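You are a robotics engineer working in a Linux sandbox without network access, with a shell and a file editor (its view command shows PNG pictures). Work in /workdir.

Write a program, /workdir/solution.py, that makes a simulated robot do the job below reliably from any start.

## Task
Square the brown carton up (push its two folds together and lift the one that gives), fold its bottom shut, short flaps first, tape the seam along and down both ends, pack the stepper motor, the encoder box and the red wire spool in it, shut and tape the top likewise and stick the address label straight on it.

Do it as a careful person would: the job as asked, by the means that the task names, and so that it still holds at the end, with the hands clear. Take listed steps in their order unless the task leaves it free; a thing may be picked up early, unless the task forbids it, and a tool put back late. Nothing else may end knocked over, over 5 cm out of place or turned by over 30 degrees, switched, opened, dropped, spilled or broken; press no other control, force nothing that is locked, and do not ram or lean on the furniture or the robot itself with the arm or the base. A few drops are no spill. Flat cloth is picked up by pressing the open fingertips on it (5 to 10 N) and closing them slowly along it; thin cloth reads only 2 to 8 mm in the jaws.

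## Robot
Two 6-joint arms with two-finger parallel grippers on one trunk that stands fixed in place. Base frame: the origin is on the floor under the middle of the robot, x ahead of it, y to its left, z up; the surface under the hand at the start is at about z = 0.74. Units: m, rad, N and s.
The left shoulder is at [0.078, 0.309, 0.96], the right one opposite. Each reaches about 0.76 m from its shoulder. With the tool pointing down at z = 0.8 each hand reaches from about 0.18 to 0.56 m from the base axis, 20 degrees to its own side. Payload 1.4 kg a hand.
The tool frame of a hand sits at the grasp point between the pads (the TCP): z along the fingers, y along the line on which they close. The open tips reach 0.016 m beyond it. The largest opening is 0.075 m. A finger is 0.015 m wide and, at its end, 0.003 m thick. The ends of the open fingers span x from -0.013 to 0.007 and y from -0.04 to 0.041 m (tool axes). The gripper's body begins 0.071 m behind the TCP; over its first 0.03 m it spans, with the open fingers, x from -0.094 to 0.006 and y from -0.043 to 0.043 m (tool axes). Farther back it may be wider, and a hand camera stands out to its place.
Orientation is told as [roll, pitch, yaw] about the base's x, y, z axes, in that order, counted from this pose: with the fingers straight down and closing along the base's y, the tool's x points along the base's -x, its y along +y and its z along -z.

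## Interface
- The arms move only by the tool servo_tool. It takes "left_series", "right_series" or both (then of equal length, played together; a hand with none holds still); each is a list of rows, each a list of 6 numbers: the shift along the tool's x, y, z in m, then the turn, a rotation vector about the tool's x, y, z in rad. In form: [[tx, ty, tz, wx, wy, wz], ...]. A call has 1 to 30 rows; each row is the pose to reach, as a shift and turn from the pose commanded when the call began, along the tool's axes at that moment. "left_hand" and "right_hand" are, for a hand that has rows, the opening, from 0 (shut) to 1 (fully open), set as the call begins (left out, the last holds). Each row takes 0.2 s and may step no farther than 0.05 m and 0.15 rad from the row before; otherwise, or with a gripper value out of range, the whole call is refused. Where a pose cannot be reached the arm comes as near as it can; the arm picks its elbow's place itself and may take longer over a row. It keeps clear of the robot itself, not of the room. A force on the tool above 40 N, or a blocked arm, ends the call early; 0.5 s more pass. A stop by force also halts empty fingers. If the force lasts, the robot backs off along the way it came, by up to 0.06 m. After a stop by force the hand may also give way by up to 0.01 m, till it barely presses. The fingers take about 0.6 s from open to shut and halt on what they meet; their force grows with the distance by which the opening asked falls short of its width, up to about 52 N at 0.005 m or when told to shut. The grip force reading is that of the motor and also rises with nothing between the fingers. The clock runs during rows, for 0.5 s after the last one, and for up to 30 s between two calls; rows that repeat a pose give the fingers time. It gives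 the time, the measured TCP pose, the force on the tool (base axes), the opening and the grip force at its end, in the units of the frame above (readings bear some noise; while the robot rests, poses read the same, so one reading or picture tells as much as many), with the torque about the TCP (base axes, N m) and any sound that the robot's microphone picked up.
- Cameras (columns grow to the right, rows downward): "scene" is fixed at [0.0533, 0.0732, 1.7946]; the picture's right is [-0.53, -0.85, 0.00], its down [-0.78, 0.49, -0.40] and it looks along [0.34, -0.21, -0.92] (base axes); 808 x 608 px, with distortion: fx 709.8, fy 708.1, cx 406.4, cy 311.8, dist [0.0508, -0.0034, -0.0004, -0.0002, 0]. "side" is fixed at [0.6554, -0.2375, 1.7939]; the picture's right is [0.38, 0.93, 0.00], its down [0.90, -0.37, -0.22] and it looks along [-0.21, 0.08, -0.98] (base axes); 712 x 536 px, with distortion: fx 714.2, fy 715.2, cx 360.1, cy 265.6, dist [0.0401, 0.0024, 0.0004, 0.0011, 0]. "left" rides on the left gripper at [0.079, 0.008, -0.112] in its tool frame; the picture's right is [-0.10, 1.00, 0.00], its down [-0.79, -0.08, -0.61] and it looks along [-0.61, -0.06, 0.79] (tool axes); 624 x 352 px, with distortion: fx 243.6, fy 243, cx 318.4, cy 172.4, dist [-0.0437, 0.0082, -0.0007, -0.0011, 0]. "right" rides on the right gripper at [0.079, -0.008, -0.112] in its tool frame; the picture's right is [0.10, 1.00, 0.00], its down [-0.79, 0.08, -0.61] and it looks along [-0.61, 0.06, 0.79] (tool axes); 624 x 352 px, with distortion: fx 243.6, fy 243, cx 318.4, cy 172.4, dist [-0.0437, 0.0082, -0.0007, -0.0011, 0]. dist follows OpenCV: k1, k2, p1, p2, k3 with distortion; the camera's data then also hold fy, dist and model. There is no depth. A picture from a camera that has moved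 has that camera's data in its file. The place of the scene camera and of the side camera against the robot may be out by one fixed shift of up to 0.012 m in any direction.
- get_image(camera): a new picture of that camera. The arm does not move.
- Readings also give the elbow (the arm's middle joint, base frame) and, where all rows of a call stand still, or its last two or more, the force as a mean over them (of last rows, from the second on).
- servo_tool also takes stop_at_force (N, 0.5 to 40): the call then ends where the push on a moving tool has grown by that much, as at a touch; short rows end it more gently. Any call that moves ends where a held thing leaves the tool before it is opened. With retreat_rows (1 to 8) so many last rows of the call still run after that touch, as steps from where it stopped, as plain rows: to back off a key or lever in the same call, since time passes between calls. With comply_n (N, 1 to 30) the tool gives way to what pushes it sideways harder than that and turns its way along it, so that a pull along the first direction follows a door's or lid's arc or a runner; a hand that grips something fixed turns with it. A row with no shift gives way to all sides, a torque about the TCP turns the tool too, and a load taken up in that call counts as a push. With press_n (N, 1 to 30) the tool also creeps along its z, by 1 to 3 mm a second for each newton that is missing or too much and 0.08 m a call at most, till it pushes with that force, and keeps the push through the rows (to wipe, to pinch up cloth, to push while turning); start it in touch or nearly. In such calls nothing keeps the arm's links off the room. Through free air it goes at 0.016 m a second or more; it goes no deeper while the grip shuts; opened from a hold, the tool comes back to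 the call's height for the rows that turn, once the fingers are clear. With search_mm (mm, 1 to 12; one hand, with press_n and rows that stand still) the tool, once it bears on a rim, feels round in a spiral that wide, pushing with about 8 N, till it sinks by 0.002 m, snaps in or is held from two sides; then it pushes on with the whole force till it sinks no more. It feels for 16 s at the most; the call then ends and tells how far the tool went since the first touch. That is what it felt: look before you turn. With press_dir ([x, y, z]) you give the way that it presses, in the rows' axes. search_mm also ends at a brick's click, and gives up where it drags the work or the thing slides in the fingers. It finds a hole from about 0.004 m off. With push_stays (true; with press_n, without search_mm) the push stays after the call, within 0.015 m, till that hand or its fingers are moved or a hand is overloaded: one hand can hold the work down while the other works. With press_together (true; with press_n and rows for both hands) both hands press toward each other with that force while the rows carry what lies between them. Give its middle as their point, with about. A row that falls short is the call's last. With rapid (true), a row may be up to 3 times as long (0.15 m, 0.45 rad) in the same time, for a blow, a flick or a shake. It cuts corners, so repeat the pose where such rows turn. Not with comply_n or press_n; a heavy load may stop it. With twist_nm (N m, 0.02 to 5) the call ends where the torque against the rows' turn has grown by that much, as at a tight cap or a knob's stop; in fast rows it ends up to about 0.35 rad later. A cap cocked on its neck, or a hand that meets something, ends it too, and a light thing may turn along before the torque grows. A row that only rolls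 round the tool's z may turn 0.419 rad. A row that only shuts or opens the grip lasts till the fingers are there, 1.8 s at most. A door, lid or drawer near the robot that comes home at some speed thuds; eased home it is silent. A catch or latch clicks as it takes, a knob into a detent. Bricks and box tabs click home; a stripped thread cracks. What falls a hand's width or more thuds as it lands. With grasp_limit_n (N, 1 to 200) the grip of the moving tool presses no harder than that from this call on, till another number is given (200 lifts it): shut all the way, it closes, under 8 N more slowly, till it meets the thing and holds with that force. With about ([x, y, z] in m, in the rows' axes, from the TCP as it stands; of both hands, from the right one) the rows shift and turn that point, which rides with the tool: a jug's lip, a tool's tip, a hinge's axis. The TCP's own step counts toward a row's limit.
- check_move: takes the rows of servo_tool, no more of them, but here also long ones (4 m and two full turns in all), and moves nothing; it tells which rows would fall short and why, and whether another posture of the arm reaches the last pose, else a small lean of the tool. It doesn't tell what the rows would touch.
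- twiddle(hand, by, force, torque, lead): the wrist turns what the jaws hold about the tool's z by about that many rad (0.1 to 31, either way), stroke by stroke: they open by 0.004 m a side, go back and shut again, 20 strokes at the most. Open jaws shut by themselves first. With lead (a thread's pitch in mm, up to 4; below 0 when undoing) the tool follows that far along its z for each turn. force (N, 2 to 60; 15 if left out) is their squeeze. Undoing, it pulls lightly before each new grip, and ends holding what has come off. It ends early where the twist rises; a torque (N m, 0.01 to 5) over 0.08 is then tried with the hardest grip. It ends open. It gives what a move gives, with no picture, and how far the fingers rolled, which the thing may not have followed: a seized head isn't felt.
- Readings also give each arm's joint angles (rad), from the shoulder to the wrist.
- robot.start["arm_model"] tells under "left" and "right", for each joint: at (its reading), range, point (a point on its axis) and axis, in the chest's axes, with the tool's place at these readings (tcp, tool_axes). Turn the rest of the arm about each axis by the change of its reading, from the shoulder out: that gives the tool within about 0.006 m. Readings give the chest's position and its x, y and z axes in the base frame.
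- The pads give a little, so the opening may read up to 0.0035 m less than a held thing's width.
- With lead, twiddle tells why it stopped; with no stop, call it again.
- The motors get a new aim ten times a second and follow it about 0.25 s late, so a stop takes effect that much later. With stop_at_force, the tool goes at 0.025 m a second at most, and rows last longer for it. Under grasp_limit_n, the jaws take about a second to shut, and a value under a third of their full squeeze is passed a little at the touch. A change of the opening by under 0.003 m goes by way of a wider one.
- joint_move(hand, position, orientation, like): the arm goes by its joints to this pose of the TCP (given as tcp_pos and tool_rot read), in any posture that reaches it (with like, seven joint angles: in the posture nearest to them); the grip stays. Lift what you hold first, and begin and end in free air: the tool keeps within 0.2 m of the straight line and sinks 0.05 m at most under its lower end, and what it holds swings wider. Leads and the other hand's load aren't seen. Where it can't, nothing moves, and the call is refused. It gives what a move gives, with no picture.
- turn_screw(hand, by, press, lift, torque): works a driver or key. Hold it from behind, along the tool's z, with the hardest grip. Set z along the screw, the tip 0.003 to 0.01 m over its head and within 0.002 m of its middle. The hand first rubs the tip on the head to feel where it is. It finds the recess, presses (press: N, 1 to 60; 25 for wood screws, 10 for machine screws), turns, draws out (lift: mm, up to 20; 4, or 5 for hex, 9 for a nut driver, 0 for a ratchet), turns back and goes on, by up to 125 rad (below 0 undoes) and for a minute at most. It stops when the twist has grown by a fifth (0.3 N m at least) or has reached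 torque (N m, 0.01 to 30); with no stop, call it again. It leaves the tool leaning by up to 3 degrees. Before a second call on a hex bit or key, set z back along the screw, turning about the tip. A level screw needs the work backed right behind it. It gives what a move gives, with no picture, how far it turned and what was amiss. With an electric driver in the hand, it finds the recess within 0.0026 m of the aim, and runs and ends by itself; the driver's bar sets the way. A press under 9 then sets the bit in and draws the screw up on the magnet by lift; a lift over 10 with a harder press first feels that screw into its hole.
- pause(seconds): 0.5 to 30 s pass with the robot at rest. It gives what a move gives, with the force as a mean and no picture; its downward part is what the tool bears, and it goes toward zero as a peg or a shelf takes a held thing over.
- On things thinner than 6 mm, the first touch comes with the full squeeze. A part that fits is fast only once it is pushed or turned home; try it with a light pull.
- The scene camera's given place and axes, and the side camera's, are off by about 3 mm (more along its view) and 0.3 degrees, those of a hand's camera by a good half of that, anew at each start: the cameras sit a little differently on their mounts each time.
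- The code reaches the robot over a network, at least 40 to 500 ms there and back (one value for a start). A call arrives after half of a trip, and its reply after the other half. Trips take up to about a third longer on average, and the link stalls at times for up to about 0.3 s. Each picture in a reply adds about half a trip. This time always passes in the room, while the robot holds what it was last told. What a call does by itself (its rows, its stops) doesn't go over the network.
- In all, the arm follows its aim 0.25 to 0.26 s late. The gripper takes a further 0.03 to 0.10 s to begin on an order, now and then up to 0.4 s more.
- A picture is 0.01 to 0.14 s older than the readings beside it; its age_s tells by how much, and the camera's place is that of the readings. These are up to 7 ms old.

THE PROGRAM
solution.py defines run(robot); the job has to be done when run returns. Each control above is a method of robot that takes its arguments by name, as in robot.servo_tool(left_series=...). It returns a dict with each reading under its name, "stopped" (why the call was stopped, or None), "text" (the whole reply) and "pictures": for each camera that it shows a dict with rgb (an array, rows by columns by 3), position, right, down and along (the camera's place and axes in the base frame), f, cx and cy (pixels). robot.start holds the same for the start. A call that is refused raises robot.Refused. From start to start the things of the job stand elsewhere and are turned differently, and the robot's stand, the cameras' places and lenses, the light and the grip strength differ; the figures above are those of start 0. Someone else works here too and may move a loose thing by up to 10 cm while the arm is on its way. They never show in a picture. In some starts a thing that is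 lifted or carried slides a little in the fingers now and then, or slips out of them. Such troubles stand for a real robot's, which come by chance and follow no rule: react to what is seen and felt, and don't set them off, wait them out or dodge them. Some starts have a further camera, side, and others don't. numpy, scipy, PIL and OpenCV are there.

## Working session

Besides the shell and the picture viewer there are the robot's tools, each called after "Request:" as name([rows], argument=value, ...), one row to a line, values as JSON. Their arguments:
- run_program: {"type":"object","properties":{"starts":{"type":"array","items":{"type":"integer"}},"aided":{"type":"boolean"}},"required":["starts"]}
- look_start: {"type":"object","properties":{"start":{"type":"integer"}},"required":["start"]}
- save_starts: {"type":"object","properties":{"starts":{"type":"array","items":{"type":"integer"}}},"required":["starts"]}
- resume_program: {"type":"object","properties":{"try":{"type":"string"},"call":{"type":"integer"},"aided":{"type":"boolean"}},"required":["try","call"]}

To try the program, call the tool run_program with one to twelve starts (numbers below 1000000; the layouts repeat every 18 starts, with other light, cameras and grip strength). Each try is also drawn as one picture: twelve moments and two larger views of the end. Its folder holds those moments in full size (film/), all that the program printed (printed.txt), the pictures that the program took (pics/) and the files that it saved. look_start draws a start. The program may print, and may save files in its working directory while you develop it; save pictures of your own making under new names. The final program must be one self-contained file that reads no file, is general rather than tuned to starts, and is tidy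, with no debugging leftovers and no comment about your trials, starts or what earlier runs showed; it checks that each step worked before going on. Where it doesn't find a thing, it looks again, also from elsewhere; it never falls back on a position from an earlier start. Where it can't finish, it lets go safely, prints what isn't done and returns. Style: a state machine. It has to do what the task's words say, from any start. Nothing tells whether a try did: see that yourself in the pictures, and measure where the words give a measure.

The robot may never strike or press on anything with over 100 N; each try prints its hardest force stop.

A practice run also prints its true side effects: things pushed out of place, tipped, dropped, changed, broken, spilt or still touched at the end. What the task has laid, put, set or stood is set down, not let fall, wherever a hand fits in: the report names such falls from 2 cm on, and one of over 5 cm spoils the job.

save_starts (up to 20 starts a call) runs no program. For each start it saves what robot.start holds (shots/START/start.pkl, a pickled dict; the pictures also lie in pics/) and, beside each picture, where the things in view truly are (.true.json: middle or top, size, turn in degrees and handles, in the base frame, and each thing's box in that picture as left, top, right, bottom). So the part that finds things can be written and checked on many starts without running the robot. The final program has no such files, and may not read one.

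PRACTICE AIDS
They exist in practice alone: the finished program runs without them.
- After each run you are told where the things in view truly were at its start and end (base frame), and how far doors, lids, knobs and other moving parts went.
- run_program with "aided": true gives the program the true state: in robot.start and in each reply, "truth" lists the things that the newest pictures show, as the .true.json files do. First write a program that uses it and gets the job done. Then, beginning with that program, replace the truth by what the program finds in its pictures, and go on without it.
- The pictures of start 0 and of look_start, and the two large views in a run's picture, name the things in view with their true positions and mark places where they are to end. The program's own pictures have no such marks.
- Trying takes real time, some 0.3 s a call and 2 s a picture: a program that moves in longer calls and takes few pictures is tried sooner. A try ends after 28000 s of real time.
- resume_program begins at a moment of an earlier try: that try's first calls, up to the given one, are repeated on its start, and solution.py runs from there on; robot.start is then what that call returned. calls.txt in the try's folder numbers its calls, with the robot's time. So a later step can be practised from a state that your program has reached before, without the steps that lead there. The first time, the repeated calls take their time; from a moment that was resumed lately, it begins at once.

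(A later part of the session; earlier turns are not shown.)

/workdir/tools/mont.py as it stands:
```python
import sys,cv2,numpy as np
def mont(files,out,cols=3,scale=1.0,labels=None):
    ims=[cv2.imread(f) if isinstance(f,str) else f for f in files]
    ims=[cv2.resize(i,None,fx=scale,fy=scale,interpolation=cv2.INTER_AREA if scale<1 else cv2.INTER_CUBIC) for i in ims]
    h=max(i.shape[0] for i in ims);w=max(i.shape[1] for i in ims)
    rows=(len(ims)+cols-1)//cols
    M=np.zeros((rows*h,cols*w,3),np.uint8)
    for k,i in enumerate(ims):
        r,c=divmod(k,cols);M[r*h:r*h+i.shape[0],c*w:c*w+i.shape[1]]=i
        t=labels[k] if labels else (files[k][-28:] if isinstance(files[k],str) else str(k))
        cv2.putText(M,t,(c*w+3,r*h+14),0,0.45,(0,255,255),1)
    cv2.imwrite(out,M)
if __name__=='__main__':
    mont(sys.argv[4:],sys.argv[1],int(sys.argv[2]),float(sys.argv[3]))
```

```bash
cd /workdir && sed -n 481,905p src/job.py
```

```text
            raise Trouble('the fingertips have missed the folds')
        for args in ((10, 10), (12, 15), (14, 20), (25, 14), (40, 10)):
            bot.move(push(*args), 0.06)
            self.note('push', *args, span())
        opened = span() < flat - 0.012
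        self.both([push(a, f) for a, f in (((55, 4), (70, 3), (90, 2), (80, 0)) if opened else ((20, 6), (3, 3), (3, 0)))], 0.08)
        self.note('raised')
        self.both([{'left': poses['left'], 'right': push(45 * opened, 0)['right']},
                   {'left': shifted(poses['left'], 0.02 * along + 0.05 * EZ), 'right': shifted(push(30 * opened, 0)['right'], 0.05 * EZ - 0.015 * along)}], 0.1)
        self.note('free')
        if not opened:
            return 'align'
        self.carton = Carton(LYING, False, np.r_[apply(F, [SHORT + 0.008, 0, 0])[:2], heading(along), np.zeros(5)]).leaning(rad(-64))
        del self.places[FLAT]
        return 'square_up'

    def both(self, steps, speed, **options):
        self.bot.move({side: [step[side] for step in steps] for side in steps[0]}, speed, **options)

    def square_up(self):
        """Folds the walls on past square, so that they spring back to square."""
        bot = self.bot
        self.examine([self.carton.leaning(rad(shear)) for shear in (-82, -64, -42, -10)], shear=0.2, folds=0.02)
        angle = 90 + deg(self.carton.numbers[3])
        if angle > 78 - 6 * self.visits['square_up']:
            return 'stand_up'
        F = on_table(*self.carton.leaning(0).numbers[:3])
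        if angle < 13:
            self.places[FLAT], self.carton = self.carton.leaning(-math.pi / 2).numbers[:3], None
            return 'align'
        along, stop, lean, fork = F[:3, 0], self.backstop(F, LONG + 0.012, rad(54)), rad(23), 0.064

        def corner(degrees, tilt, right=0.0, up=0.0):
            """The open right hand astride the upper right edge: one finger pushes that on, the other bears on the upper wall."""
            a = rad(degrees)
            edge = V(-LONG - BOARD - 2 * SHORT * math.cos(a) - right, 0, 2 * BOARD + 2 * SHORT * math.sin(a) + up)
            outer = edge + fork * math.sin(lean) * V(1 / math.tan(max(a, math.pi / 2 - lean)), 0, -1)
            R = Rz(heading(along) - math.pi / 2) @ Rx(lean) @ tilted(0, rad(tilt))
            return tip_at(apply(F, outer + fork / 2 * V(math.cos(lean), 0, math.sin(lean))), R)

        def press(degrees, push, down, right=0.0):
            return bot.arm['right'].loaded(corner(degrees, tilt, right), push * along - down * EZ)
        tilt = max((15, 25, 35), key=lambda t: min(self.limb('right').rate([corner(a, t) for a in (angle, 90, 115)], TRUNK)[1].min(), 0.9))
        self.both_to({'left': shifted(stop, 0, 0, 0.025), 'right': corner(angle, tilt, 0.02, 0.05)}, {'left': 0.0, 'right': fork})
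        stop = self.touch_table({'left': stop})['left']
        bot.move({'right': [corner(angle, tilt, 0.016, 0.004), corner(angle, tilt)]}, 0.1)
        F = shifted(F, 0.01 * along)
        bot.move({'right': [press(a, 2, np.interp(a, (45, 90), (0, 4))) for a in np.linspace(angle, 92, 7)]}, 0.08, rest=1)
        self.note('bear', (bot.pose('right') - corner(92, tilt))[:3, 3])
        if bot.pose('right')[2, 3] < corner(92, tilt)[2, 3] - 0.007:
            raise Trouble('the carton has slipped from under the hand')
        bot.move({'left': stop})
        bot.move({'right': [press(100, 2, 6), press(107, 1, 10)]}, 0.08, rest=1)
        self.note('bear', (bot.pose('right') - corner(107, tilt))[:3, 3])
        bot.move({'left': [shifted(stop, 0.03 * along + 0.015 * EZ), shifted(stop, 0.08 * along + 0.08 * EZ)]}, 0.15)
        self.travel('left', shifted(stop, 0.14 * along + 0.17 * EZ))
        # From here on it is enough to press down: the lower wall slides away to the right.
        bot.move({'right': [press(118, 0, 10, 0.02), press(137, 0, 10, 0.065)]}, 0.06, rest=2)
        self.note('bear', (bot.pose('right') - corner(135, tilt, 0.06))[:3, 3])
        bot.move({'right': [press(130, 0, 3, 0.055), press(115, 0, 3, 0.03), press(100, 0, 2, 0.005), corner(88, tilt), corner(86, tilt, 0.015, 0.06)]}, 0.08)
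        self.note('free')
        self.carton = self.carton.changed(place=[*F[:2, 3], heading(along)], shear=0)
        return 'square_up'

    def end_grasp(self, side, path, offset, spins):
        """The poses in which a hand's closed tips best bear on its end of the carton along the path, and their mark."""
        out, askew = OUT[side] * EX, Rz(heading(path[4][:3, 0]))
        slants = [(rad(slant), V(0, math.cos(a), math.sin(a))) for slant in (15, 25, 35, 45) for a in np.radians(range(0, 360, 15))]
        Rs = np.array([axes_zy(d * math.sin(s) - out * math.cos(s), np.cross(out, d)) @ Rz(rad(roll)) for s, d in slants for roll in range(0, 360, 20)])
        ways = np.array([tip_at(apply(T, (LONG + BOARD + 0.004) * out + offset), askew @ Rs @ Rz(-OUT[side] * spin)) for T, spin in zip(path, spins)])
        limb, boxes = self.limb(side, 0), self.obstacles(None, [CARTON])
        q, mark = limb.rate(ways[0], boxes + self.carton.boxes())
        for poses in [shifted(ways[k], 0.035 * path[k][:3, :3] @ out) for k in (0, -1)] + list(ways[1:]):
            ok = mark > -0.3
            mark[ok] = np.minimum(mark[ok], limb.rate(poses[ok], boxes, False)[1])
        best = np.argmax(np.minimum(mark, 0.7) - Rs[:, :, 2] @ out - 0.02 * ((q - self.bot.angles(side)) ** 2).sum(1))
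        return ways[:, best], mark[best]

    def carry(self, stance, place):
        """Takes the carton by its ends between both hands and brings it to this stance and place.

        To tip it over, they take it low and on the near side, so that its weight turns it, and they spin along.
        As long as no flap holds it square, they bear somewhat askew, so that their squeeze squares it."""
        bot, start, shear, shares = self.bot, self.carton, self.carton.numbers[3], np.r_[np.linspace(0, 1, 9), 1]
        steps = [start._replace(stance=start.stance + t * (stance - start.stance)).changed(place=start.numbers[:3] + t * (place - start.numbers[:3]), shear=0)
                 for t in shares]
        tipped = stance != start.stance
        offset = tipped * np.clip(Rx(-start.stance) @ V(0, 0.045, -0.022), -V(0, 0.05, 0.03), V(0, 0.05, 0.03))
        askew = start.slack() * math.copysign(0.008 + 0.02 * abs(shear), rad(6) - shear)
        path = [shifted(step.pose(), 0, 0, 0.016 * (tipped and 0 < k < 9)) for k, step in enumerate(steps)]
        ways, marks = zip(*(self.end_grasp(side, path, offset + OUT[side] * askew * EY, (stance - start.stance) * shares) for side in SIDES))
        self.note('carry', *['%s %.2f' % (describe(w[0]), m) for w, m in zip(ways, marks)])
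        if min(marks) < -0.1:
            raise Trouble('the hands have no room to take the carton')

        def hold(k, off, force=0.0, shift=0.0):
            line = unit(tip_of(ways[0][k]) - tip_of(ways[1][k]))
            return {s: bot.arm[s].loaded(shifted(way[k], off * OUT[s] * path[k][:3, 0] + shift), force * (0.1 * tipped * EZ - OUT[s] * line))
                    for s, way in zip(SIDES, ways)}
        clear = 0.028 + 0.04 * abs(shear)
        self.both_to(hold(0, clear), dict.fromkeys(SIDES, 0.0))
        bot.settle(hold(0, clear))
        self.both([hold(0, 0), hold(0, -0.003, 5)], 0.04)
        self.note('squeezed')
        self.both([hold(k, -0.003, 5) for k in range(1, 9)], 0.12)
        lack = np.mean([(way[8] - bot.pose(s))[:3, 3] for s, way in zip(SIDES, ways)], 0)
        self.note('carried', lack)
        shift = lack.clip(-0.015, 0.015) - 0.005 * tipped * EZ
        self.both([hold(-1, -0.003, 5, shift), hold(-1, 0, 0, shift), hold(-1, 0.03, 0, shift)], 0.05)
        self.carton = steps[-1]
        self.note('released')

    def bring(self, yaw):
        """Slides the standing carton to the work spot and squares it, unless it stands so; tells whether it had to."""
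        spot = self.work_spot(yaw)
        astray = (abs(self.carton.numbers[:4] - [*spot, 0]) > [0.02, 0.03, rad(6), rad(6 if self.carton.slack() else 90)]).any()
        if astray:
            self.carry(STANDING, spot)
        return astray

    def stand_up(self):
        """Turns the carton so that its open end is up."""
        if self.doubts:
            self.examine(self.doubts, shear=0.1)
            self.doubts = []
        if self.carton.stance == STANDING:
            return 'pack' if self.carton.sealed else 'fold_short'
        self.doubts = [self.carton, self.carton._replace(stance=self.carton.stance + math.pi / 2).changed(place=self.work_spot())]
        self.carry(self.doubts[1].stance, self.work_spot())
        return 'stand_up'

    def fold_short(self):
        """Folds both short flaps far down into the carton, so that they stay well inclined."""
        bot = self.bot
        self.examine()
        if self.bring(90):
            return 'fold_short'
        self.carton, ways = self.carton.changed(shear=0), {}
        for side, k in (('left', LEFT_END), ('right', RIGHT_END)):
            def stroke(turn):
                bearing = heading(-self.carton.hinge(k, 0)[:3, 0]) + OUT[side] * rad(turn)
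                return [tip_at(apply(self.carton.hinge(k, rad(a)), [0.005, 0, 0.055]), tilted(bearing, rad(np.interp(a, (0, 90, 135), (60, 44, 29)))))
                        for a in (-35, 0, 25, 50, 75, 100, 120, 140, 160)]
            ways[side] = stroke(max((15, 5, 25, -5), key=lambda turn: min(self.limb(side, 0).rate(stroke(turn), TRUNK)[1].min(), 0.7)))
            self.note(side, describe(ways[side][0]), self.limb(side, 0).rate(ways[side], TRUNK)[1].min())
        self.both_to({s: ways[s][0] for s in SIDES}, dict.fromkeys(SIDES, 0.0))
        bot.settle({s: ways[s][0] for s in SIDES})
        bot.move({s: ways[s][1:] for s in SIDES}, 0.1, rest=2)
        self.note('short')
        bot.move({s: ways[s][-3:2:-1] + [shifted(ways[s][1], 0, 0, 0.03)] for s in SIDES}, 0.13)
        folded = self.carton = self.carton.changed(folds=np.radians([70, 0, 70, 0]))
        self.examine()
        if (abs(self.carton.numbers - folded.numbers)[:4] < [0.025, 0.025, rad(12), rad(8)]).all():
            return 'fold_long'
        self.carton = self.carton.changed(folds=0)
        return 'fold_short'

    def on_lid(self, x, y, z, force=0.0, tilt=46, turn=10):
        """The left fingertips over the carton's rim, pressing down with this force."""
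        S = self.carton.rim()
        return self.bot.arm['left'].loaded(tip_at(apply(S, [x, y, z]), S[:3, :3] @ tilted(math.pi + rad(turn), rad(tilt))), -force * EZ)

    def fold_long(self):
        """Pins the short flaps down, folds the near flap over them and then the far one."""
        bot = self.bot
        self.examine()
        if self.bring(89):
            return 'fold_long'
        S = self.carton.rim()

        def pin(side, roll, opening, y, force=0.0, out=0.0, up=0.0):
            """A finger's edge across the rim at one end; rolled, the other finger closes on the near flap."""
            R = S[:3, :3] @ tilted(math.pi * (side == 'left') + OUT[side] * rad(8), rad(62), -OUT[side] * rad(roll))
            edge = V(0.007, OUT[side] * (opening / 2 + 0.005), -0.009)
            return bot.arm[side].loaded(frame(apply(S, [OUT[side] * (LONG + 0.003 + out), y, up]) - R @ edge, R), -force * EZ, edge)

        def pins(**where):
            return {'left': pin('left', 0, 0, -0.035, **where), 'right': pin('right', 15, OPEN, 0.03, **where)}
        self.note('pins', *[describe(T) + '%.2f' % bot.arm[s].solve(T)[1] for s, T in pins().items()], describe(pin('right', 90, .04, .02)) + '%.2f' % bot.arm['right'].solve(pin('right', 90, .04, .02, 12))[1], bot.arm['left'].solve(self.on_lid(.02, .025, .006, 13))[1])
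        self.both_to(pins(out=0.05, up=0.035), {'left': 0.0, 'right': OPEN})
        self.both([pins(up=0.025), pins(), pins(force=12)], 0.08, rest=1)
        self.note('pinned')
        for roll, opening, y in ((45, OPEN, .03), (70, .065, .025), (85, .05, .02), (90, .04, .02)):
            bot.move({'right': pin('right', roll, opening, y, 12)}, 0.1, grips={'right': opening}, rest=1)
        self.note('claw')
        bot.move({'left': [pins()['left'], pins(out=0.01, up=0.07)['left'], self.on_lid(.06, .02, .07), self.on_lid(.02, .025, .05)]}, 0.15)
        bot.move({'left': [self.on_lid(.02, .025, .028), self.on_lid(.02, .025, .028, 6)]}, 0.1, rest=1)
        self.note('left on')
        bot.move({'right': pin('right', 90, .065, .02, 2)}, 0.1, grips={'right': .065}, rest=1)
        bot.move({'right': [pin('right', 90, .065, .02, out=out, up=up) for out, up in ((0.008, 0.012), (0.03, 0.028), (0.08, 0.045))]}, 0.06)
        self.note('out')
        bot.move({'left': [self.on_lid(.02, .025, .006, 6), self.on_lid(.02, .025, .006, 11)]}, 0.1, rest=1)
        self.note('flat')
        self.carton = self.carton.changed(folds=np.radians([90, 0, 90, 90]))
        return 'fold_far'

    def fold_far(self):
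        """The right fingers reach over the far flap's edge and draw it down, while the left ones hold the near flap."""
        bot, angles, stations = self.bot, (0, 20, 40, 60, 80, 90), []
        self.examine(sides=['right'])
        if self.carton.numbers[7] < rad(78) or abs(apply(inv(self.carton.rim()), tip_of(bot.pose('left')))[1] - 0.03) > 0.03:
            raise Trouble('the near flap is not held flat')
        Rs = Rz(self.carton.numbers[2]) @ orientations(range(-110, -49, 10), (50, 55, 60), (-20, 0, 20))
        for a in angles:
            H = self.carton.hinge(FAR_SIDE, rad(a))
            dip = np.minimum(np.arctan2(-Rs[:, :, 2] @ H[:3, 2], Rs[:, :, 2] @ H[:3, 0]) % (2 * math.pi), math.pi / 2)
            tips = np.stack([.007 * np.sin(dip) + .022 * np.cos(dip), 0 * dip - .045, FLAP + .007 * np.cos(dip) - .022 * np.sin(dip)], -1)
            stations.append((tip_at(apply(H, tips), Rs), self.obstacles('right', [CARTON]) + self.carton.changed(folds=np.radians([90, a, 90, 90])).boxes()))
        way, mark = self.limb('right', 0).chain(stations)
        self.note('far', describe(way[0]), describe(way[-1]), mark)
        self.travel('right', shifted(way[0], 0, 0, 0.03), 0.0)
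        bot.move({'right': [way[0]] + [bot.arm['right'].loaded(T, force * (T[:3, 0] if a < 70 else -EZ), (0, 0, -0.005))
                                       for T, a, force in zip(way, angles, (7, 7, 6, 6, 7, 10))]}, 0.07, rest=1)
        self.note('far flat')
        bot.move({'left': [self.on_lid(.02, .025, .006), self.on_lid(.04, .04, .08)]}, 0.1)
        bot.move({'right': way[:2:-1] + [shifted(way[3], 0, 0, 0.04)]}, 0.12)
        self.note('free')
        self.carton = self.carton.changed(folds=np.radians([87, 52, 87, 52]))
        return 'turn'

    def turn(self):
        """Turns the carton so that the tape gun can be led along its seam."""
        self.examine([self.carton.changed(folds=np.radians(folds)) for folds in (90, (87, 52, 87, 52))] if self.carton is not self.examined else None)
        return 'turn' if self.bring(86 + 100 * self.work_spot()[0]) else 'take_gun'

    def at_gun(self, poses):
        """The number of the first of these poses that the right hand can come down to."""
        marks = np.min([self.limb('right', OPEN).rate(shifted(np.array(poses), 0, 0, z), TRUNK)[1] for z in (0, 0.06)], 0)
        self.note('gun ()', marks.max(), np.argmax(np.minimum(marks, 0.3) - 0.004 * np.arange(len(marks))))
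        return np.argmax(np.minimum(marks, 0.3) - 0.004 * np.arange(len(marks)))

    def take_gun(self):
        """The hand comes at the handle as nearly square as it can reach; the gun turns to suit it as the jaws shut."""
        self.sight(GUN, ['right'], (0.27, 0.3))
        T = on_table(*self.places[GUN]) @ GUN_GRASP
        poses = [frame(T[:3, 3], Rz(rad(turn)) @ T[:3, :3]) for turn in sorted(range(-24, 27, 2), key=abs)]
        self.take('right', GUN, poses[self.at_gun(poses)], GUN_GRASP)
        return 'tape'

    def tape(self):
        """Rolls tape up the right end, along the seam and down the left end, and cuts it; the left hand holds the carton."""
        bot, grasp = self.bot, self.bot.holding['right'].grasp
        end, low = LONG + RIDE, -0.055
        # What the touches show of the roller's reading, and what the aim has to add for the friction in the arm.
        zero, trim = np.zeros(3), np.zeros(3)

        def aim(x, z, lean, fx=0, fz=0):
            T = gun_at(S, V(x, 0, z) + zero + trim, lean) @ grasp
            return bot.arm['right'].loaded(T, np.array([GUN_WEIGHT * EZ, S[:3, :3] @ V(fx, 0, fz)]), apply(inv(grasp), [GUN_CENTRE, ROLLER]))

        def roll(free, *points, speed=0.05, rest=0):
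            """Through these points; along the free axes the roller is then steered back to its way."""
            bot.move({'right': [aim(*point) for point in points]}, speed, rest=rest)
            place = apply(inv(S) @ bot.pose('right') @ inv(grasp), ROLLER) - zero
            trim[:] = np.clip(trim + 0.5 * (V(points[-1][0], 0, points[-1][1]) - place), -0.025, 0.025) * [axis in free for axis in 'xyz']
            self.roller_note(S, place, points[-1])
            return place
        self.examine([self.carton], ['left'])
        S = self.carton.rim()
        self.travel('right', aim(-end - 0.05, low + 0.01, 86), speed=0.16)
        roll('yz', (-end - 0.03, low, 86), speed=0.08)
        self.travel('left', self.on_lid(.01, 0, .08, turn=0), OPEN)
        bot.move({'left': [self.on_lid(.01, 0, .035, turn=0), self.on_lid(.01, 0, .012, 8, turn=0)]}, 0.1)
        bot.move({'left': self.on_lid(.01, 0, .008, 14, turn=0)}, 0.1, grips={'left': 0.045}, rest=1)
        self.note('held')
        if abs(apply(inv(S), tip_of(bot.pose('left')))[2]) > 0.02:
            raise Trouble('the flaps do not lie flat')
        bot.heard = ''
        zero[0] = roll('yz', (-end + 0.005, low, 86), (-end + 0.005, low, 86, 5), rest=2)[0] + end
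        roll('yz', (-end, -0.035, 86, 5))
        roll('yz', (-end, -0.012, 86, 5))
        for z in np.arange(-0.004, 0.03, 0.005):
            x = roll('yz' if z < 0 else 'y', (-end, z, 86, 4 if z < 0 else 3))[0]
            if x > -LONG:
                break
        roll('y', (max(x, -0.095), RIDE, 84, 1, -3), (-0.08, RIDE, 82, 0, -6))
        zero[2] = roll('xy', (-0.07, RIDE, 80, 0, -10))[2] - RIDE
        hold = self.beside_seam(S, grasp)
        bot.move({'left': [self.on_lid(.01, 0, .01, turn=0), self.on_lid(.05, -.02, .03, turn=0)]}, 0.15)
        bot.swing({'left': [bot.arm['left'].solve(shifted(hold, 0, 0, 0.02))[0]]}, grips={'left': 0.0})
        bot.move({'left': [hold, bot.arm['left'].loaded(hold, -14 * EZ)]}, 0.1)
        self.note('beside')
        for x, lean in ((-0.02, 75), (0.02, 66), (0.06, 55), (0.09, 46)):
            roll('xy', (x, RIDE, lean, 0, -9))
        for point in ((0.103, RIDE, 42, 0, -5), (0.115, RIDE, 40, 0, -4), (0.122, 0.01, 40, -1, -3), (end, 0, 40, -2, -2)):
            roll('y', point, speed=0.04)
        for z in (-0.015, -0.03, -0.045, low):
            roll('yz', (end, z, 40, -3, -1), speed=0.04)
        laid, bot.heard = bot.heard, ''
        for lean in (52, 62, 72, 82):
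            roll('yz', (end, low + 0.003, lean, -3), speed=0.08)
            if 'snap' in bot.heard:
                break
        self.note('taped', laid.count('rip'), laid.count('snap'), bot.heard.count('snap'))
        roll('', (0.17, -0.045, 50), (0.17, 0.08, 60), (-0.1, 0.08, 80), (-0.2, 0.06, 80), speed=0.15)
        bot.move({'left': [hold, shifted(hold, 0, 0, 0.04)]})
        return 'return_gun'

    def beside_seam(self, S, grasp):
        """A pose of the left fingertips on the far flap that leaves the gun and its arm their way."""
        way = [gun_at(S, V(x, 0, z), lean) @ grasp for x, z, lean in (
            (-.06, RIDE, 80), (.02, RIDE, 66), (.1, RIDE, 44), (.125, 0, 40), (.125, -.055, 40), (.135, -.05, 70))]
        postures = self.bot.arm['right'].solve(np.array(way))[0]
        boxes = [self.limb('right').body(q) for q in postures] + self.obstacles(None, [CARTON]) + self.carton.changed(folds=math.pi / 2).boxes()
        Rs = orientations(range(-150, -40, 10), range(40, 76, 7), range(-120, 121, 15))
        limb, poses = self.limb('left', 0), np.concatenate([tip_at(apply(S, [x, -.059, .0045]), Rs) for x in (.06, .085)])
        q, mark = limb.rate(poses, boxes)
        # The robot keeps its arms well apart by itself, and would cut the stroke short for that.
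        apart = limb.clearance(q, [Limb(self.bot.arm['right']).body(posture) for posture in postures]).min(1)
        best = np.argmax(np.minimum(mark, 0.6) + 20 * np.minimum(apart, 0.095) - 0.02 * ((q - self.bot.angles('left')) ** 2).sum(1))
        self.note('beside', describe(poses[best]), mark[best], apart[best], self.bot.arm['right'].solve(np.array(way))[1].min())
        return poses[best]

    def return_gun(self):
        self.lay_gun()
        return 'check_seam'

    def check_seam(self):
        self.examine([self.carton.changed(folds=math.pi / 2), self.carton])
        if min(self.carton.numbers[5::2]) < rad(78):
            return 'turn'
        self.carton = self.carton.changed(folds=math.pi / 2)
        if self.carton.sealed:
            return 'take_label'
        self.carton = Carton(UPENDED, True, np.r_[self.carton.numbers[:3], np.zeros(5)])
        return 'stand_up'

    def lay_gun(self):
        goals = [on_table(*self.gun_home + [0, 0, rad(turn)]) for turn in sorted(range(-24, 27, 2), key=abs)]
        self.put('right', goals[self.at_gun([goal @ self.bot.holding['right'].grasp for goal in goals])])

    def pack(self):
        """Puts the next item in; one that lies badly for that is first set nearer."""
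        waiting = [name for name in ITEMS if name not in self.packed]
        if not waiting:
            return 'fold_short'
        self.examine()
        if self.bring(90):
            return 'pack'
        name = waiting[0]
        if self.shift(name, self.slots(name), 0.7 - 0.35 * self.visits[name]):
            floor = self.carton.floor()
            self.packed[name] = inv(floor) @ on_table(*self.places.pop(name), floor[2, 3] - TABLE)
        else:
            self.visits[name] += 1
            self.set_aside(name)
        return 'pack'

    def take_label(self):
        """Pinches the end of the label that stands out of the feeder, and draws it off."""
        bot = self.bot
        self.park('right')
        self.sight(LABEL, ['left'], (0.2, 0.24))
        L = on_table(*self.places[LABEL])
        poses = np.array([frame([.046, 0, .075], tilted(math.pi + rad(turn), rad(tilt), rad(roll)))
                          for turn in (0, -12, 12, -24, 24, -36, 36) for tilt in (75, 70, 65) for roll in (90, -90)])
        limb, boxes = self.limb('left', 0.03), self.obstacles(None, [LABEL])
        marks = np.min([limb.rate(shifted(L @ poses, back * L[:3, 0]), boxes, False)[1] for back in (0, 0.04)], 0)
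        grasp = poses[np.argmax(np.minimum(marks, 0.6) - 0.006 * np.arange(len(poses)))]
        T = L @ grasp
        self.note('label', describe(T), describe(grasp), marks.max())
        self.travel('left', shifted(T, 0.04 * L[:3, 0]), 0.03)
        bot.settle({'left': shifted(T, 0.04 * L[:3, 0])})
        bot.move({'left': shifted(bot.aim('left'), -0.04 * L[:3, 0])}, 0.06)
        bot.settle({'left': T})
        bot.grip({'left': 0}, 5)
        self.note('pinched')
        bot.move({'left': [shifted(bot.aim('left'), back * L[:3, 0] + up * EZ) for back, up in ((0.01, 0.02), (0.03, 0.08))]}, 0.05)
        bot.holding['left'] = Held(LABEL, grasp)
        return 'stick_label'

    def stick_label(self):
        """Lays the label lengthwise beside the seam; the right fingertips pin it and rub it down."""
        bot, grasp = self.bot, self.bot.holding['left'].grasp
        S = self.carton.rim() @ frame([0, 0, BOARD])
        R = Ry(rad(-17)) @ grasp[:3, :3]
        spots = [S @ frame([0.025, y, 0]) for y in (-0.04, 0.04)]
        ways = [[spot @ frame([x, 0, z], R) for x, z in ((.03, .07), (.035, .035), (.046, .014))] for spot in spots]
        marks = [self.limb('left', 0).rate(way, self.obstacles(None, [LABEL]))[1].min() for way in ways]
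        spot, way = spots[np.argmax(marks)], ways[np.argmax(marks)]
        self.note('lay', describe(way[-1]), *marks)
        self.travel('left', way[0], speed=0.14)
        bot.settle({'left': way[0]})
        self.label_note()
        boxes = self.obstacles() + [self.limb('left').body(bot.arm['left'].solve(way[-1])[0])]
        Rs = orientations(range(0, 151, 15), (20, 35, 50), (0,))
        marks = np.min([self.limb('right', 0).rate(tip_at(apply(spot, [x, 0, 0.003]), Rs), obstacles)[1]
                        for x, obstacles in ((-0.025, boxes), (0.045, boxes[:-1]))], 0)
        R = Rs[np.argmax(np.minimum(marks, 0.7) - 0.3 * Rs[:, 2, 2])]
        self.note('rub', describe(frame(R=R)), marks.max())

        def tips(x, y, z=0.0, force=0.0):
            return bot.arm['right'].loaded(tip_at(apply(spot, [x, y, z + 0.003]), R), -force * EZ)
        self.travel('right', tips(-0.06, 0, 0.05), 0.0)
        bot.move({'left': [shifted(T, bot.lag('left')) for T in way[1:]]}, 0.04, rest=1)
        self.label_note()
        bot.move({'right': [tips(-0.025, 0, 0.025), tips(-0.025, 0), tips(-0.025, 0, force=6)]}, 0.08, rest=1)
        self.label_note()
        del bot.holding['left']
        bot.grip({'left': 0.012})
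        bot.move({'left': [shifted(bot.aim('left'), back * S[:3, 0] + up * EZ) for back, up in ((0.04, 0), (0.07, 0.06))]}, 0.06)
        self.label_note()
        self.park('left')
        for y in (0, -0.018, 0.018):
            bot.move({'right': [tips(-0.035, y, force=4), tips(0.045, y, force=4), tips(0.045, y, 0.015), tips(-0.035, y, 0.015)]}, 0.08)
            self.label_note()
        bot.move({'right': tips(-0.035, 0, 0.06)})
        return 'tidy'

    def tidy(self):
        """Turns the tape gun back to how it lay, and takes the hands away."""
        self.sight(GUN, ['right'], (0.27, 0.3))
        off = self.places[GUN] - self.gun_home
        if norm(off[:2]) > 0.025 or abs(wrap(off[2])) > rad(14):
            self.shift(GUN, Goals(on_table(*self.gun_home)[None], V(1), self.obstacles(None, [GUN]), 0.06))
            return 'tidy'
        self.park(*SIDES)

    def best(self, side, tip, Rs, opening=0.0):
        """Of the poses with these tool axes and the fingertips there, the first that suits the arm well."""
        poses = tip_at(tip, np.array(Rs))
        marks = self.limb(side, opening).rate(poses, self.obstacles(None, [FLAT, CARTON]))[1]
        best = np.argmax(np.minimum(marks, 0.6) - 0.02 * np.arange(len(marks)))
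        self.note('best', describe(poses[best]), marks[best])
        return poses[best]
```

```bash
cd /workdir && cat src/bot.py src/carton.py && cat lg.sh last.sh
```

```text
FLAWS = 13


class Trouble(Exception):
    """A step did not come off."""


class Bot:
    """Absolute, true poses on top of the relative servo_tool rows: readings and aims are corrected for the arms' flaws."""

    def __init__(self, robot):
        self.robot, self.now = robot, robot.start
        self.arm = {s: Arm(robot.start, s) for s in SIDES}
        self.flaws = {s: np.zeros(FLAWS) for s in SIDES}
        self.sent = {s: self.reading(s) for s in SIDES}
        self.heard, self.holding, self.adrift = '', {}, set()

    def reading(self, side):
        R = Rotation.from_euler('xyz', self.now[side + '_tool_rot']).as_matrix() @ R_DOWN
        return frame(self.now[side + '_tcp_pos'], R)

    def read_angles(self, side):
        return self.arm[side].angles(self.now[side + '_joint angles'])

    def offset(self, side, q):
        return self.arm[side].slips(q) @ self.flaws[side]

    def angles(self, side):
        q = self.read_angles(side)
        return q + self.offset(side, q)

    def pose(self, side):
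        return self.arm[side].pose(self.angles(side))

    def aim(self, side):
        q = self.arm[side].solve(self.sent[side])[0]
        return self.arm[side].pose(q + self.offset(side, q))

    def lag(self, side):
        return self.aim(side)[:3, 3] - self.pose(side)[:3, 3]

    def opening(self, side):
        return self.now[side + '_finger_gap']

    @staticmethod
    def fill(rows, legs, step, turn):
        """Adds to each hand's rows as many as the longest leg needs."""
        count = max(1, math.ceil(max(max(d / step, a / turn) for d, a in (gap(*leg) for leg in legs.values())) - 1e-6))
        for side, (A, B) in legs.items():
            rows[side] += [between(A, B, (i + 1) / count) for i in range(count)]

    def play(self, paths, jolts, grips=None, rest=0, **options):
        """Runs through the joint angles, one set a row; a hand whose path is shorter waits at its end.

        A touch on something hard can jolt a hand enough to stop it; so many times the move then goes gently on."""
        count, goals = max(map(len, paths.values())) + rest, {}
        for side, path in paths.items():
            q = true = np.array(path)[np.minimum(np.arange(count), len(path) - 1)]
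            for _ in range(3):
                q = true - self.offset(side, q)
            goals[side] = self.arm[side].pose(self.arm[side].within(q))
        done, before, stopped = 0, dict(self.sent), None
        while done < count:
            # A stop drops the aims of both hands, so a hand that was only holding still gets its aim back.
            goals.update({s: [before[s]] * count for s in SIDES if s not in goals and self.sent[s] is not before[s]})
            rows, passed = {s: [self.sent[s]] for s in goals}, []
            while len(passed) < 30 and done < count:
                self.fill(rows, {s: (rows[s][-1], goals[s][done]) for s in goals}, 0.008 if stopped and not passed else 0.048, 0.145)
                passed += [done] * (len(rows[side]) - len(passed) - 2) + [done + 1]
                done += 1
            stopped = self.send({s: poses[1:31] for s, poses in rows.items()}, grips or {}, options)
            if not stopped:
                done = passed[:30][-1]
                continue
            where = re.search(r'row (\d+) \((\w+) hand\): (the held thing left|the force on the tool)', stopped)
            jolts -= 1
            if not where or (jolts < 0 if 'force' in where[3] else where[2] in self.holding or jolts < -4):
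                raise Trouble('a move ended early: %s' % stopped)
            done = ([0, 0] + passed)[int(where[1])]

    def send(self, rows, grips, options):
        """One call with these poses; tells why it ended early, if it did."""
        args = dict(options)
        for side, poses in rows.items():
            steps = [inv(self.sent[side]) @ T for T in poses]
            args[side + '_series'] = [[float(x) for x in (*D[:3, 3], *rotvec(D[:3, :3]))] for D in steps]
            if side in grips:
                args[side + '_hand'] = float(np.clip(grips[side] / OPEN, 0, 1))
        try:
            self.now = self.robot.servo_tool(**args)
        except self.robot.Refused as why:
            raise Trouble('a move was refused: %s' % why)
        self.heard += ''.join(line for line in self.now['text'].split('\n') if line.startswith('heard'))
        stopped, short = self.now['stopped'], re.search(r'out of reach\D*(\d+)', self.now['text'])
        if stopped:
            self.sent, self.adrift = {s: self.reading(s) for s in SIDES}, set()
        else:
            self.sent.update({s: poses[int(short[1]) - 1 if short else -1] for s, poses in rows.items()})
            self.adrift |= set(rows if short else ())
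        return stopped or short and 'out of reach'

    def retune(self):
        """After a row has fallen short the aim is only roughly known; a move by the joints, in free air, sets it anew."""
        for side in sorted(self.adrift):
            T, now = self.reading(side), self.now
            try:
                self.now = self.robot.joint_move(hand=side, position=now[side + '_tcp_pos'], orientation=now[side + '_tool_rot'], like=now[side + '_joint angles'])
            except self.robot.Refused:
                continue
            self.sent[side] = T
            self.adrift.remove(side)

    def move(self, ways, speed=0.15, **options):
        """Straight lines through the way points; two hands pass theirs at the same time."""
        ways = {s: [w] if np.ndim(w) == 2 else list(w) for s, w in ways.items()}
        rows = {s: [self.aim(s)] for s in ways}
        for k in range(max(len(w) for w in ways.values())):
            self.fill(rows, {s: (rows[s][-1], w[min(k, len(w) - 1)]) for s, w in ways.items()}, 0.2 * speed, min(0.13, 0.9 * speed))
        self.play({s: self.arm[s].solve(np.array(r[1:]))[0] for s, r in rows.items()}, 2, **options)

    def swing(self, ways, speed=0.22, **options):
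        """Evenly in the joints through the given sets of angles."""
        paths = {}
        for side, stops in ways.items():
            arm = self.arm[side]
            stops = [arm.solve(self.aim(side))[0]] + list(stops)
            fine = np.concatenate([np.linspace(a, b, 2 + int(80 * np.abs(b - a).max()))[1:] for a, b in zip(stops, stops[1:])])
            last, paths[side] = self.aim(side), []
            for q, following in zip(fine, arm.pose(fine[1:])):
                d, a = gap(last, following)
                if d > 0.2 * speed or a > 0.135:
                    last = arm.pose(q)
                    paths[side].append(q)
            paths[side].append(fine[-1])
        self.play(paths, 0, **options)

    def grip(self, grips, rows=4, **options):
        self.move({s: self.aim(s) for s in grips}, grips=grips, rest=rows - 1, **options)

    def settle(self, goals, speed=0.1):
        """Takes up what the soft arms lack of these poses."""
        self.move({s: shifted(self.aim(s), T[:3, 3] - self.pose(s)[:3, 3]) for s, T in goals.items()}, speed)


STANDING, LYING, UPENDED = 0, -math.pi / 2, -math.pi
LEFT_END, FAR_SIDE, RIGHT_END, NEAR_SIDE = range(4)


class Carton(namedtuple('Carton', 'stance sealed numbers')):
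    """The opened carton. Its x runs along its length and its z to the end that is worked on; the other end may be sealed.

    The stance is its turn about x; the numbers are x, y, yaw, shear and the folds of the four flaps at that end."""

    def changed(self, **values):
        numbers = self.numbers.copy()
        for name, value in values.items():
            numbers[{'place': slice(0, 3), 'shear': 3, 'folds': slice(4, 8)}[name]] = value
        return self._replace(numbers=numbers)

    def slack(self):
        """Whether nothing keeps it square yet."""
        return not self.sealed and self.numbers[4] < 0.5

    def leaning(self, shear):
        """The lying carton at another shear, with its lower wall where it is."""
        shift = SHORT * (math.sin(shear) - math.sin(self.numbers[3])) * level(self.numbers[2])
        return self.changed(place=self.numbers[:3] + shift, shear=shear)

    def walls(self):
        """The middle of each wall's inner face, with x pointing out."""
        shear = self.numbers[3]
        across = SHORT * level(math.pi / 2 + shear)
        return [frame(LONG * EX, Rz(shear)), frame(-across, Rz(-math.pi / 2)), frame(-LONG * EX, Rz(math.pi + shear)), frame(across, Rz(math.pi / 2))]

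    def panels(self):
        """Walls and flaps in the carton's own frame."""
        panels = []
        for k, wall in enumerate(self.walls()):
            width = LONG if k % 2 else SHORT
            panels.append((wall @ frame([BOARD / 2, 0, 0]), V(BOARD / 2, width, WALL / 2)))
            for end, fold in ((1, self.numbers[4 + k]), (-1, self.sealed * math.pi / 2)):
                hinge = wall @ frame([0, 0, end * WALL / 2], Ry(-end * fold))
                panels.append((hinge @ frame([BOARD / 2, 0, end * FLAP / 2]), V(BOARD / 2, width - .002, FLAP / 2)))
        return panels

    def grounded(self, T):
        """The pose, raised or lowered until the carton rests on the table."""
        low = min((T @ P)[2, 3] - np.abs((T @ P)[2, :3]) @ half for P, half in self.panels())
        return shifted(T, 0, 0, TABLE - low)

    def pose(self):
        return self.grounded(on_table(*self.numbers[:3]) @ frame(R=Rx(self.stance)))

    def rim(self):
        return self.pose() @ frame([0, 0, WALL / 2])

    def floor(self):
        return self.pose() @ frame([0, 0, BOARD - WALL / 2])

    def hinge(self, k, fold):
        """A flap's frame at its hinge: z runs up the flap and x out of its outer face."""
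        return self.pose() @ self.walls()[k] @ frame([0, 0, WALL / 2], Ry(-fold))

    def boxes(self):
        T = self.pose()
        return [box(T @ P, *half) for P, half in self.panels()]

    def model(self, spread):
        return Model(lambda numbers: solids(self._replace(numbers=numbers).boxes()), like_card, self.numbers, spread)
#!/bin/bash
# lg.sh run start [from-pattern] [count]
f=$(ls -d runs/$(printf %03d $1)_start$2)/log.txt
awk -v p="${3:-survey}" '$0 ~ p {on=1} on' $f | grep -v "^#[0-9]* \(best\|left (\|right (\|dragged\|pressed\)\|File \"\|^    " | head -${4:-400} | cut -c1-${W:-170}
#!/bin/bash
# last.sh cols scale [glob of run dir] [first] [count]: montage of a run's own pictures
cd /workdir; d=$(ls -d runs/${3:-*} | tail -1); echo $d $(date +%H:%M); python3 tools/mont.py v/a.png ${1:-3} ${2:-0.7} $(ls $d/pics/*.png | grep -v /000_ | tail -n +${4:-1} | head -${5:-99})
```

```bash
cd /workdir && W=170 ./lg.sh 43 3 "== .*take_gun" 95
```

```text
== #137 t=281 take_gun
#139 fit tape gun share 0.94 err 2,1,1 
#139 gun () 1.000 10 |l 356,-2,985 lag 1,0,5 F 0,-1,-1 |r 369,-527,890 lag 0,-2,-2 F 1,-3,-1 |C365,-204,866 y-54 t90 bb:50 fb:52 lb:88 rb:88 
#145 gripped 0.022 3,-3,2 |l 356,-2,986 lag 1,0,3 F 1,0,1 |r 399,-540,750 lag -1,4,-3 F -1,-1,1 |=
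== #146 t=294 tape
#148 fit carton share 0.77 err 2,2,1 [-3 89 50 86 52]C365,-204,866 y-54 t90 bb:50 fb:52 lb:88 rb:88 rw:87 
#151 roll aim -156,-55 lean 86 at -156,2,-58 F -9,-5,-1 err 2,5,-2 |=
#154 held |l 423,-137,910 lag -43,48,-88 F 0,2,14 |r 556,-283,1050 lag 8,1,37 F 3,-1,-4 |C363,-205,866 y-53 t90 bb:89 fb:90 lb:90 rb:90 rw:87 
#155 roll aim -120,-55 lean 86 at -125,0,-54 F -7,-1,-4 err -1,6,-1 |=
#156 roll aim -126,-35 lean 86 at -126,2,-37 F -3,2,-6 err 0,6,-1 rip|=
#157 roll aim -126,-12 lean 86 at -125,2,-13 F -3,2,-6 err -2,7,-1 rip|=
#158 roll aim -126,-4 lean 86 at -127,0,-4 F 2,5,-10 err 0,5,-1 |=
#159 roll aim -126,1 lean 86 at -127,-2,2 F -1,1,-6 err 0,5,-1 |=
#160 roll aim -126,6 lean 86 at -124,-4,8 F -2,1,-4 err 1,5,-1 |=
#161 roll aim -126,11 lean 86 at -121,-3,12 F -1,-1,-5 err 0,5,0 |=
#162 roll aim -126,16 lean 86 at -96,0,16 F 2,0,-6 err 2,5,-1 rip|C363,-205,866 y-53 t90 bb:90 fb:90 lb:90 rb:90 rw:87 
#163 roll aim -80,16 lean 82 at -78,5,15 F -2,-1,6 err 2,5,0 rip|=
#164 roll aim -70,16 lean 80 at -74,5,14 F -2,0,8 err 1,5,1 |=
#164 beside (-100 75 -45) 0.653 0.091 0.489 |l 423,-138,910 lag -42,49,-88 F 0,1,14 |r 492,-202,1123 lag -13,1,-44 F 2,-2,8 |=
#167 beside |l 429,-51,912 lag -9,18,-74 F 1,0,14 |r 492,-202,1122 lag -13,1,-43 F 2,-1,7 |=
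#168 roll aim -20,16 lean 75 at -29,-1,16 F -2,-2,6 err 2,5,0 rip|=
#169 roll aim 20,16 lean 66 at 20,0,15 F -2,-1,5 err 1,5,2 rip|=
#170 roll aim 60,16 lean 55 at 58,4,16 F 1,-3,8 err 2,6,0 rip|=
#171 roll aim 90,16 lean 46 at 84,5,16 F -4,2,3 err 1,7,0 rip|=
#172 roll aim 103,16 lean 42 at 106,-1,17 F 1,-2,2 err 1,6,-2 rip|=
#173 roll aim 115,16 lean 40 at 111,-4,17 F -5,4,-2 err 1,6,-2 |=
#174 roll aim 122,10 lean 40 at 111,-1,17 F -1,0,0 err 2,6,-1 |=
#175 roll aim 126,0 lean 40 at 103,5,17 F -4,2,0 err 1,6,-2 |=
#176 roll aim 126,-15 lean 40 at 88,10,17 F 2,0,2 err 3,6,-2 rip|=
#177 roll aim 126,-30 lean 40 at 72,7,14 F 2,1,8 err 3,7,0 rip|=
#178 roll aim 126,-45 lean 40 at 64,8,8 F 3,1,13 err 1,7,3 |=
#179 roll aim 126,-55 lean 40 at 59,7,7 F 2,1,10 err 1,7,3 rip|=
#180 roll aim 126,-52 lean 52 at 40,-2,6 F 1,1,6 err 0,9,4 rip|=
#181 roll aim 126,-52 lean 62 at 35,-24,9 F 1,2,8 err 1,9,5 |C365,-203,866 y-53 t90 bb:90 bt:2 fb:90 lb:90 rb:90 rw:87 
#182 roll aim 126,-52 lean 72 at 59,-58,14 F 2,-2,9 err 2,8,4 |=
#183 roll aim 126,-52 lean 82 at 71,-55,17 F 1,-3,6 err 1,5,2 |C365,-203,867 y-53 t90 bb:90 bt:2 fb:90 lb:90 rb:90 rw:87 
#183 taped 13 0 0 |l 430,-51,912 lag -10,17,-73 F 1,0,12 |r 394,-74,1122 lag -12,1,-52 F 2,2,6 |=
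#184 NOTE heard: snap
#184 roll aim -200,60 lean 80 at -200,27,34 F 5,2,-8 err 4,-5,-2 snap|=
== #185 t=365 return_gun
#185 gun () 1.000 8 |l 429,-51,954 lag 0,-1,2 F -1,-1,-2 |r 550,-316,1142 lag 5,1,35 F -1,2,-6 |C365,-204,866 y-53 t90 bb:90 bt:2 fb:90 lb:90 rb:90 rw:87 
#190 put 0.022 18,-7,6 |l 429,-52,955 lag 0,-1,1 F -1,1,-1 |r 419,-553,756 lag -10,9,-13 F -3,4,3 |=
== #192 t=381 check_seam
#196 fit carton share 0.85 err -2,2,1 [-2 87 90 90 89]C365,-204,866 y-53 t90 bb:90 fb:90 lb:90 rb:90 rw:87 
== #196 t=387 stand_up
#196 carry (-78 65 -16) 0.83 (73 60 105) 1.00 |l 360,-13,997 lag -1,0,2 F 3,-1,-1 |r 376,-302,1002 lag -1,1,2 F 2,-6,-2 |=
#200 squeezed |l 325,-91,847 lag 20,-13,22 F -2,6,5 |r 466,-276,844 lag -14,17,4 F 4,-5,1 |C365,-206,866 y-53 t90 bb:90 fb:90 lb:90 rb:90 rw:87 
#201 carried 2,0,0 |l 403,-41,884 lag 0,-10,11 F -5,6,0 |r 409,-269,886 lag -5,10,3 F 4,-10,-2 |C429,-157,915 y-93 t159 bb:90 fb:90 lb:90 rb:90 rw:87 
#202 released |l 410,-9,861 lag 0,2,2 F -3,0,1 |r 410,-302,864 lag 0,-1,-1 F -3,5,1 |C401,-155,905 y-95 t180 bb:90 fb:90 lb:90 rb:90 rw:87 
== #202 t=407 stand_up
#206 fit carton share 0.79 err -1,0,0 [ 1  3  1  0 -2]=
#206 carry (-99 65 -76) 0.70 (77 56 121) 1.00 |l 372,-13,966 lag 0,-1,4 F 0,0,-1 |r 351,-285,962 lag -3,-1,3 F 2,-5,-2 |=
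#210 squeezed |l 378,-43,808 lag -3,-10,5 F -1,5,0 |r 358,-269,805 lag -1,10,8 F 0,-6,-1 |C402,-156,905 y-95 t180 bb:90 fb:90 lb:90 rb:90 rw:87 
#211 carried 1,1,-3 |l 406,-42,837 lag -1,-8,6 F 0,5,2 |r 408,-269,839 lag -5,11,1 F -2,-5,0 |C500,-154,787 y-91 t78 bb:90 fb:90 lb:89 rb:89 rw:87 
#212 released |l 409,-8,809 lag 0,1,2 F -3,-2,0 |r 409,-301,812 lag 0,0,-1 F -1,2,0 |C512,-154,787 y-90 t90 bb:90 fb:90 lb:89 rb:89 rw:87 
== #212 t=430 stand_up
#216 fit carton share 0.86 err 0,0,0 [ 3  4 -2  1  2]C512,-154,787 y-90 t90 bb:90 lb:89 rb:89 rw:87 
== #216 t=433 pack
#220 fit stepper motor share 0.69 err 14,10,-5 
#220 take right stepper motor (4 37 -160) (89 36 180) 0.023 |r 411,170,833 lag 0,0,-4 F -3,-4,2 |C512,-154,787 y-90 t90 bb:90 fb:90 lb:89 rb:89 
pack: the stepper motor is no longer where the hand can take it
#220 RECOVER |r 411,170,833 lag 0,0,-4 F -3,-4,2 |=
== #223 t=455 pack
#227 fit carton share 0.90 err -2,0,1 [ 3  1 -3  7  2]C512,-154,787 y-90 t90 bb:90 lb:89 rb:89 rw:87 
#227 stage () 0.597 0.644 |l 352,11,961 lag 0,-1,-1 F -2,1,-1 |r 352,-269,948 lag 0,0,1 F -1,0,0 |=
#230 fit stepper motor share 0.95 err -5,2,0 
#230 take left stepper motor (3 7 0) (59 7 0) 0.742 |l 462,187,840 lag -1,1,-2 F 6,-2,1 |C512,-154,787 y-90 t90 fb:90 lb:89 rw:87 
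#236 gripped 0.042 -1,-1,0 |l 436,180,754 lag 0,-1,-1 F -1,0,1 |C512,-154,787 y-90 t90 bb:90 fb:90 lb:89 rw:87 
#241 put 0.042 1,-1,0 |l 377,86,754 lag 3,-2,0 F 1,0,2 |C512,-154,787 y-90 t90 bb:90 fb:90 lb:89 
== #243 t=488 pack
#246 fit stepper motor share 0.67 err 7,13,3 
#246 take right stepper motor (61 52 0) (80 52 0) 0.575 |r 360,63,831 lag -1,-2,-3 F 0,1,2 |C512,-154,787 y-90 t90 bb:90 fb:90 lb:89 rb:89 
#252 gripped 0.042 1,2,3 |r 393,113,763 lag -1,-1,-4 F 0,-1,1 |=
#257 put 0.042 3,1,-1 |r 446,-72,769 lag 5,5,7 F -1,0,-2 |C512,-154,787 y-90 t90 bb:90 fb:90 lb:89 rb:89 rw:87 
== #259 t=519 pack
#259 stage () 0.399 0.440 |r 449,-69,967 lag 0,-1,3 F -3,0,0 |C512,-154,787 y-90 t90 bb:90 fb:90 lb:89 rw:87 
#262 fit encoder box share 0.56 err -5,-2,1 
#262 take left encoder box (0 0 14) (0 0 29) 0.742 |l 300,189,840 lag -1,1,-2 F 4,-2,0 |bb:90 fb:90 lb:89 rw:87 
#268 gripped 0.048 1,-1,1 |l 274,193,760 lag 0,-1,-2 F -1,2,1 |=
#273 put 0.048 1,-1,0 |l 376,84,760 lag 0,-1,-4 F 0,1,2 |bb:90 fb:90 lb:89 
== #275 t=547 pack
#277 fit encoder box share 0.98 err -9,3,1 
#277 take left encoder box (-30 48 0) (-69 48 0) 0.351 |l 363,94,857 lag -2,1,0 F 6,-5,1 |=
#283 gripped 0.048 1,0,1 |l 381,80,765 lag -1,0,-2 F 0,0,0 |=
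#287 STOPPED in row 4 (left hand): the arm was blocked; the command
pack: a move ended early: stopped in row 4 (left hand): the arm was blocked; the commanded pose is now the measured one
#287 RECOVER |l 461,-265,869 lag 0,0,-1 F -1,1,0 |bb:90 fb:90 lb:89 rb:89 rt:-50 rw:87 
#292 put 0.048 12,-7,12 |l 392,74,777 lag 3,-8,-16 F -1,0,7 |bb:90 fb:90 lb:89 rb:89 rt:-35 
== #296 t=587 pack
#300 fit carton share 0.82 err -2,2,1 [3 0 2 6 2]C513,-168,787 y-90 t90 bb:90 lb:89 rb:89 rt:-35 rw:87 
#303 fit encoder box share 1.00 err -7,3,2 
#303 take right encoder box (-29 48 0) (-69 48 0) 0.401 |r 348,101,835 lag 2,1,-1 F -2,-10,0 |C513,-168,787 y-90 t90 bb:90 fb:90 lb:89 rb:89 
#309 gripped 0.048 0,0,1 |r 392,74,766 lag 1,-1,-3 F -1,-1,1 |=
#310 STOPPED in row 5 (right hand): the held thing left the tool; t
pack: a move ended early: stopped in row 5 (right hand): the held thing left the tool; the commanded pose is now the measured one
```

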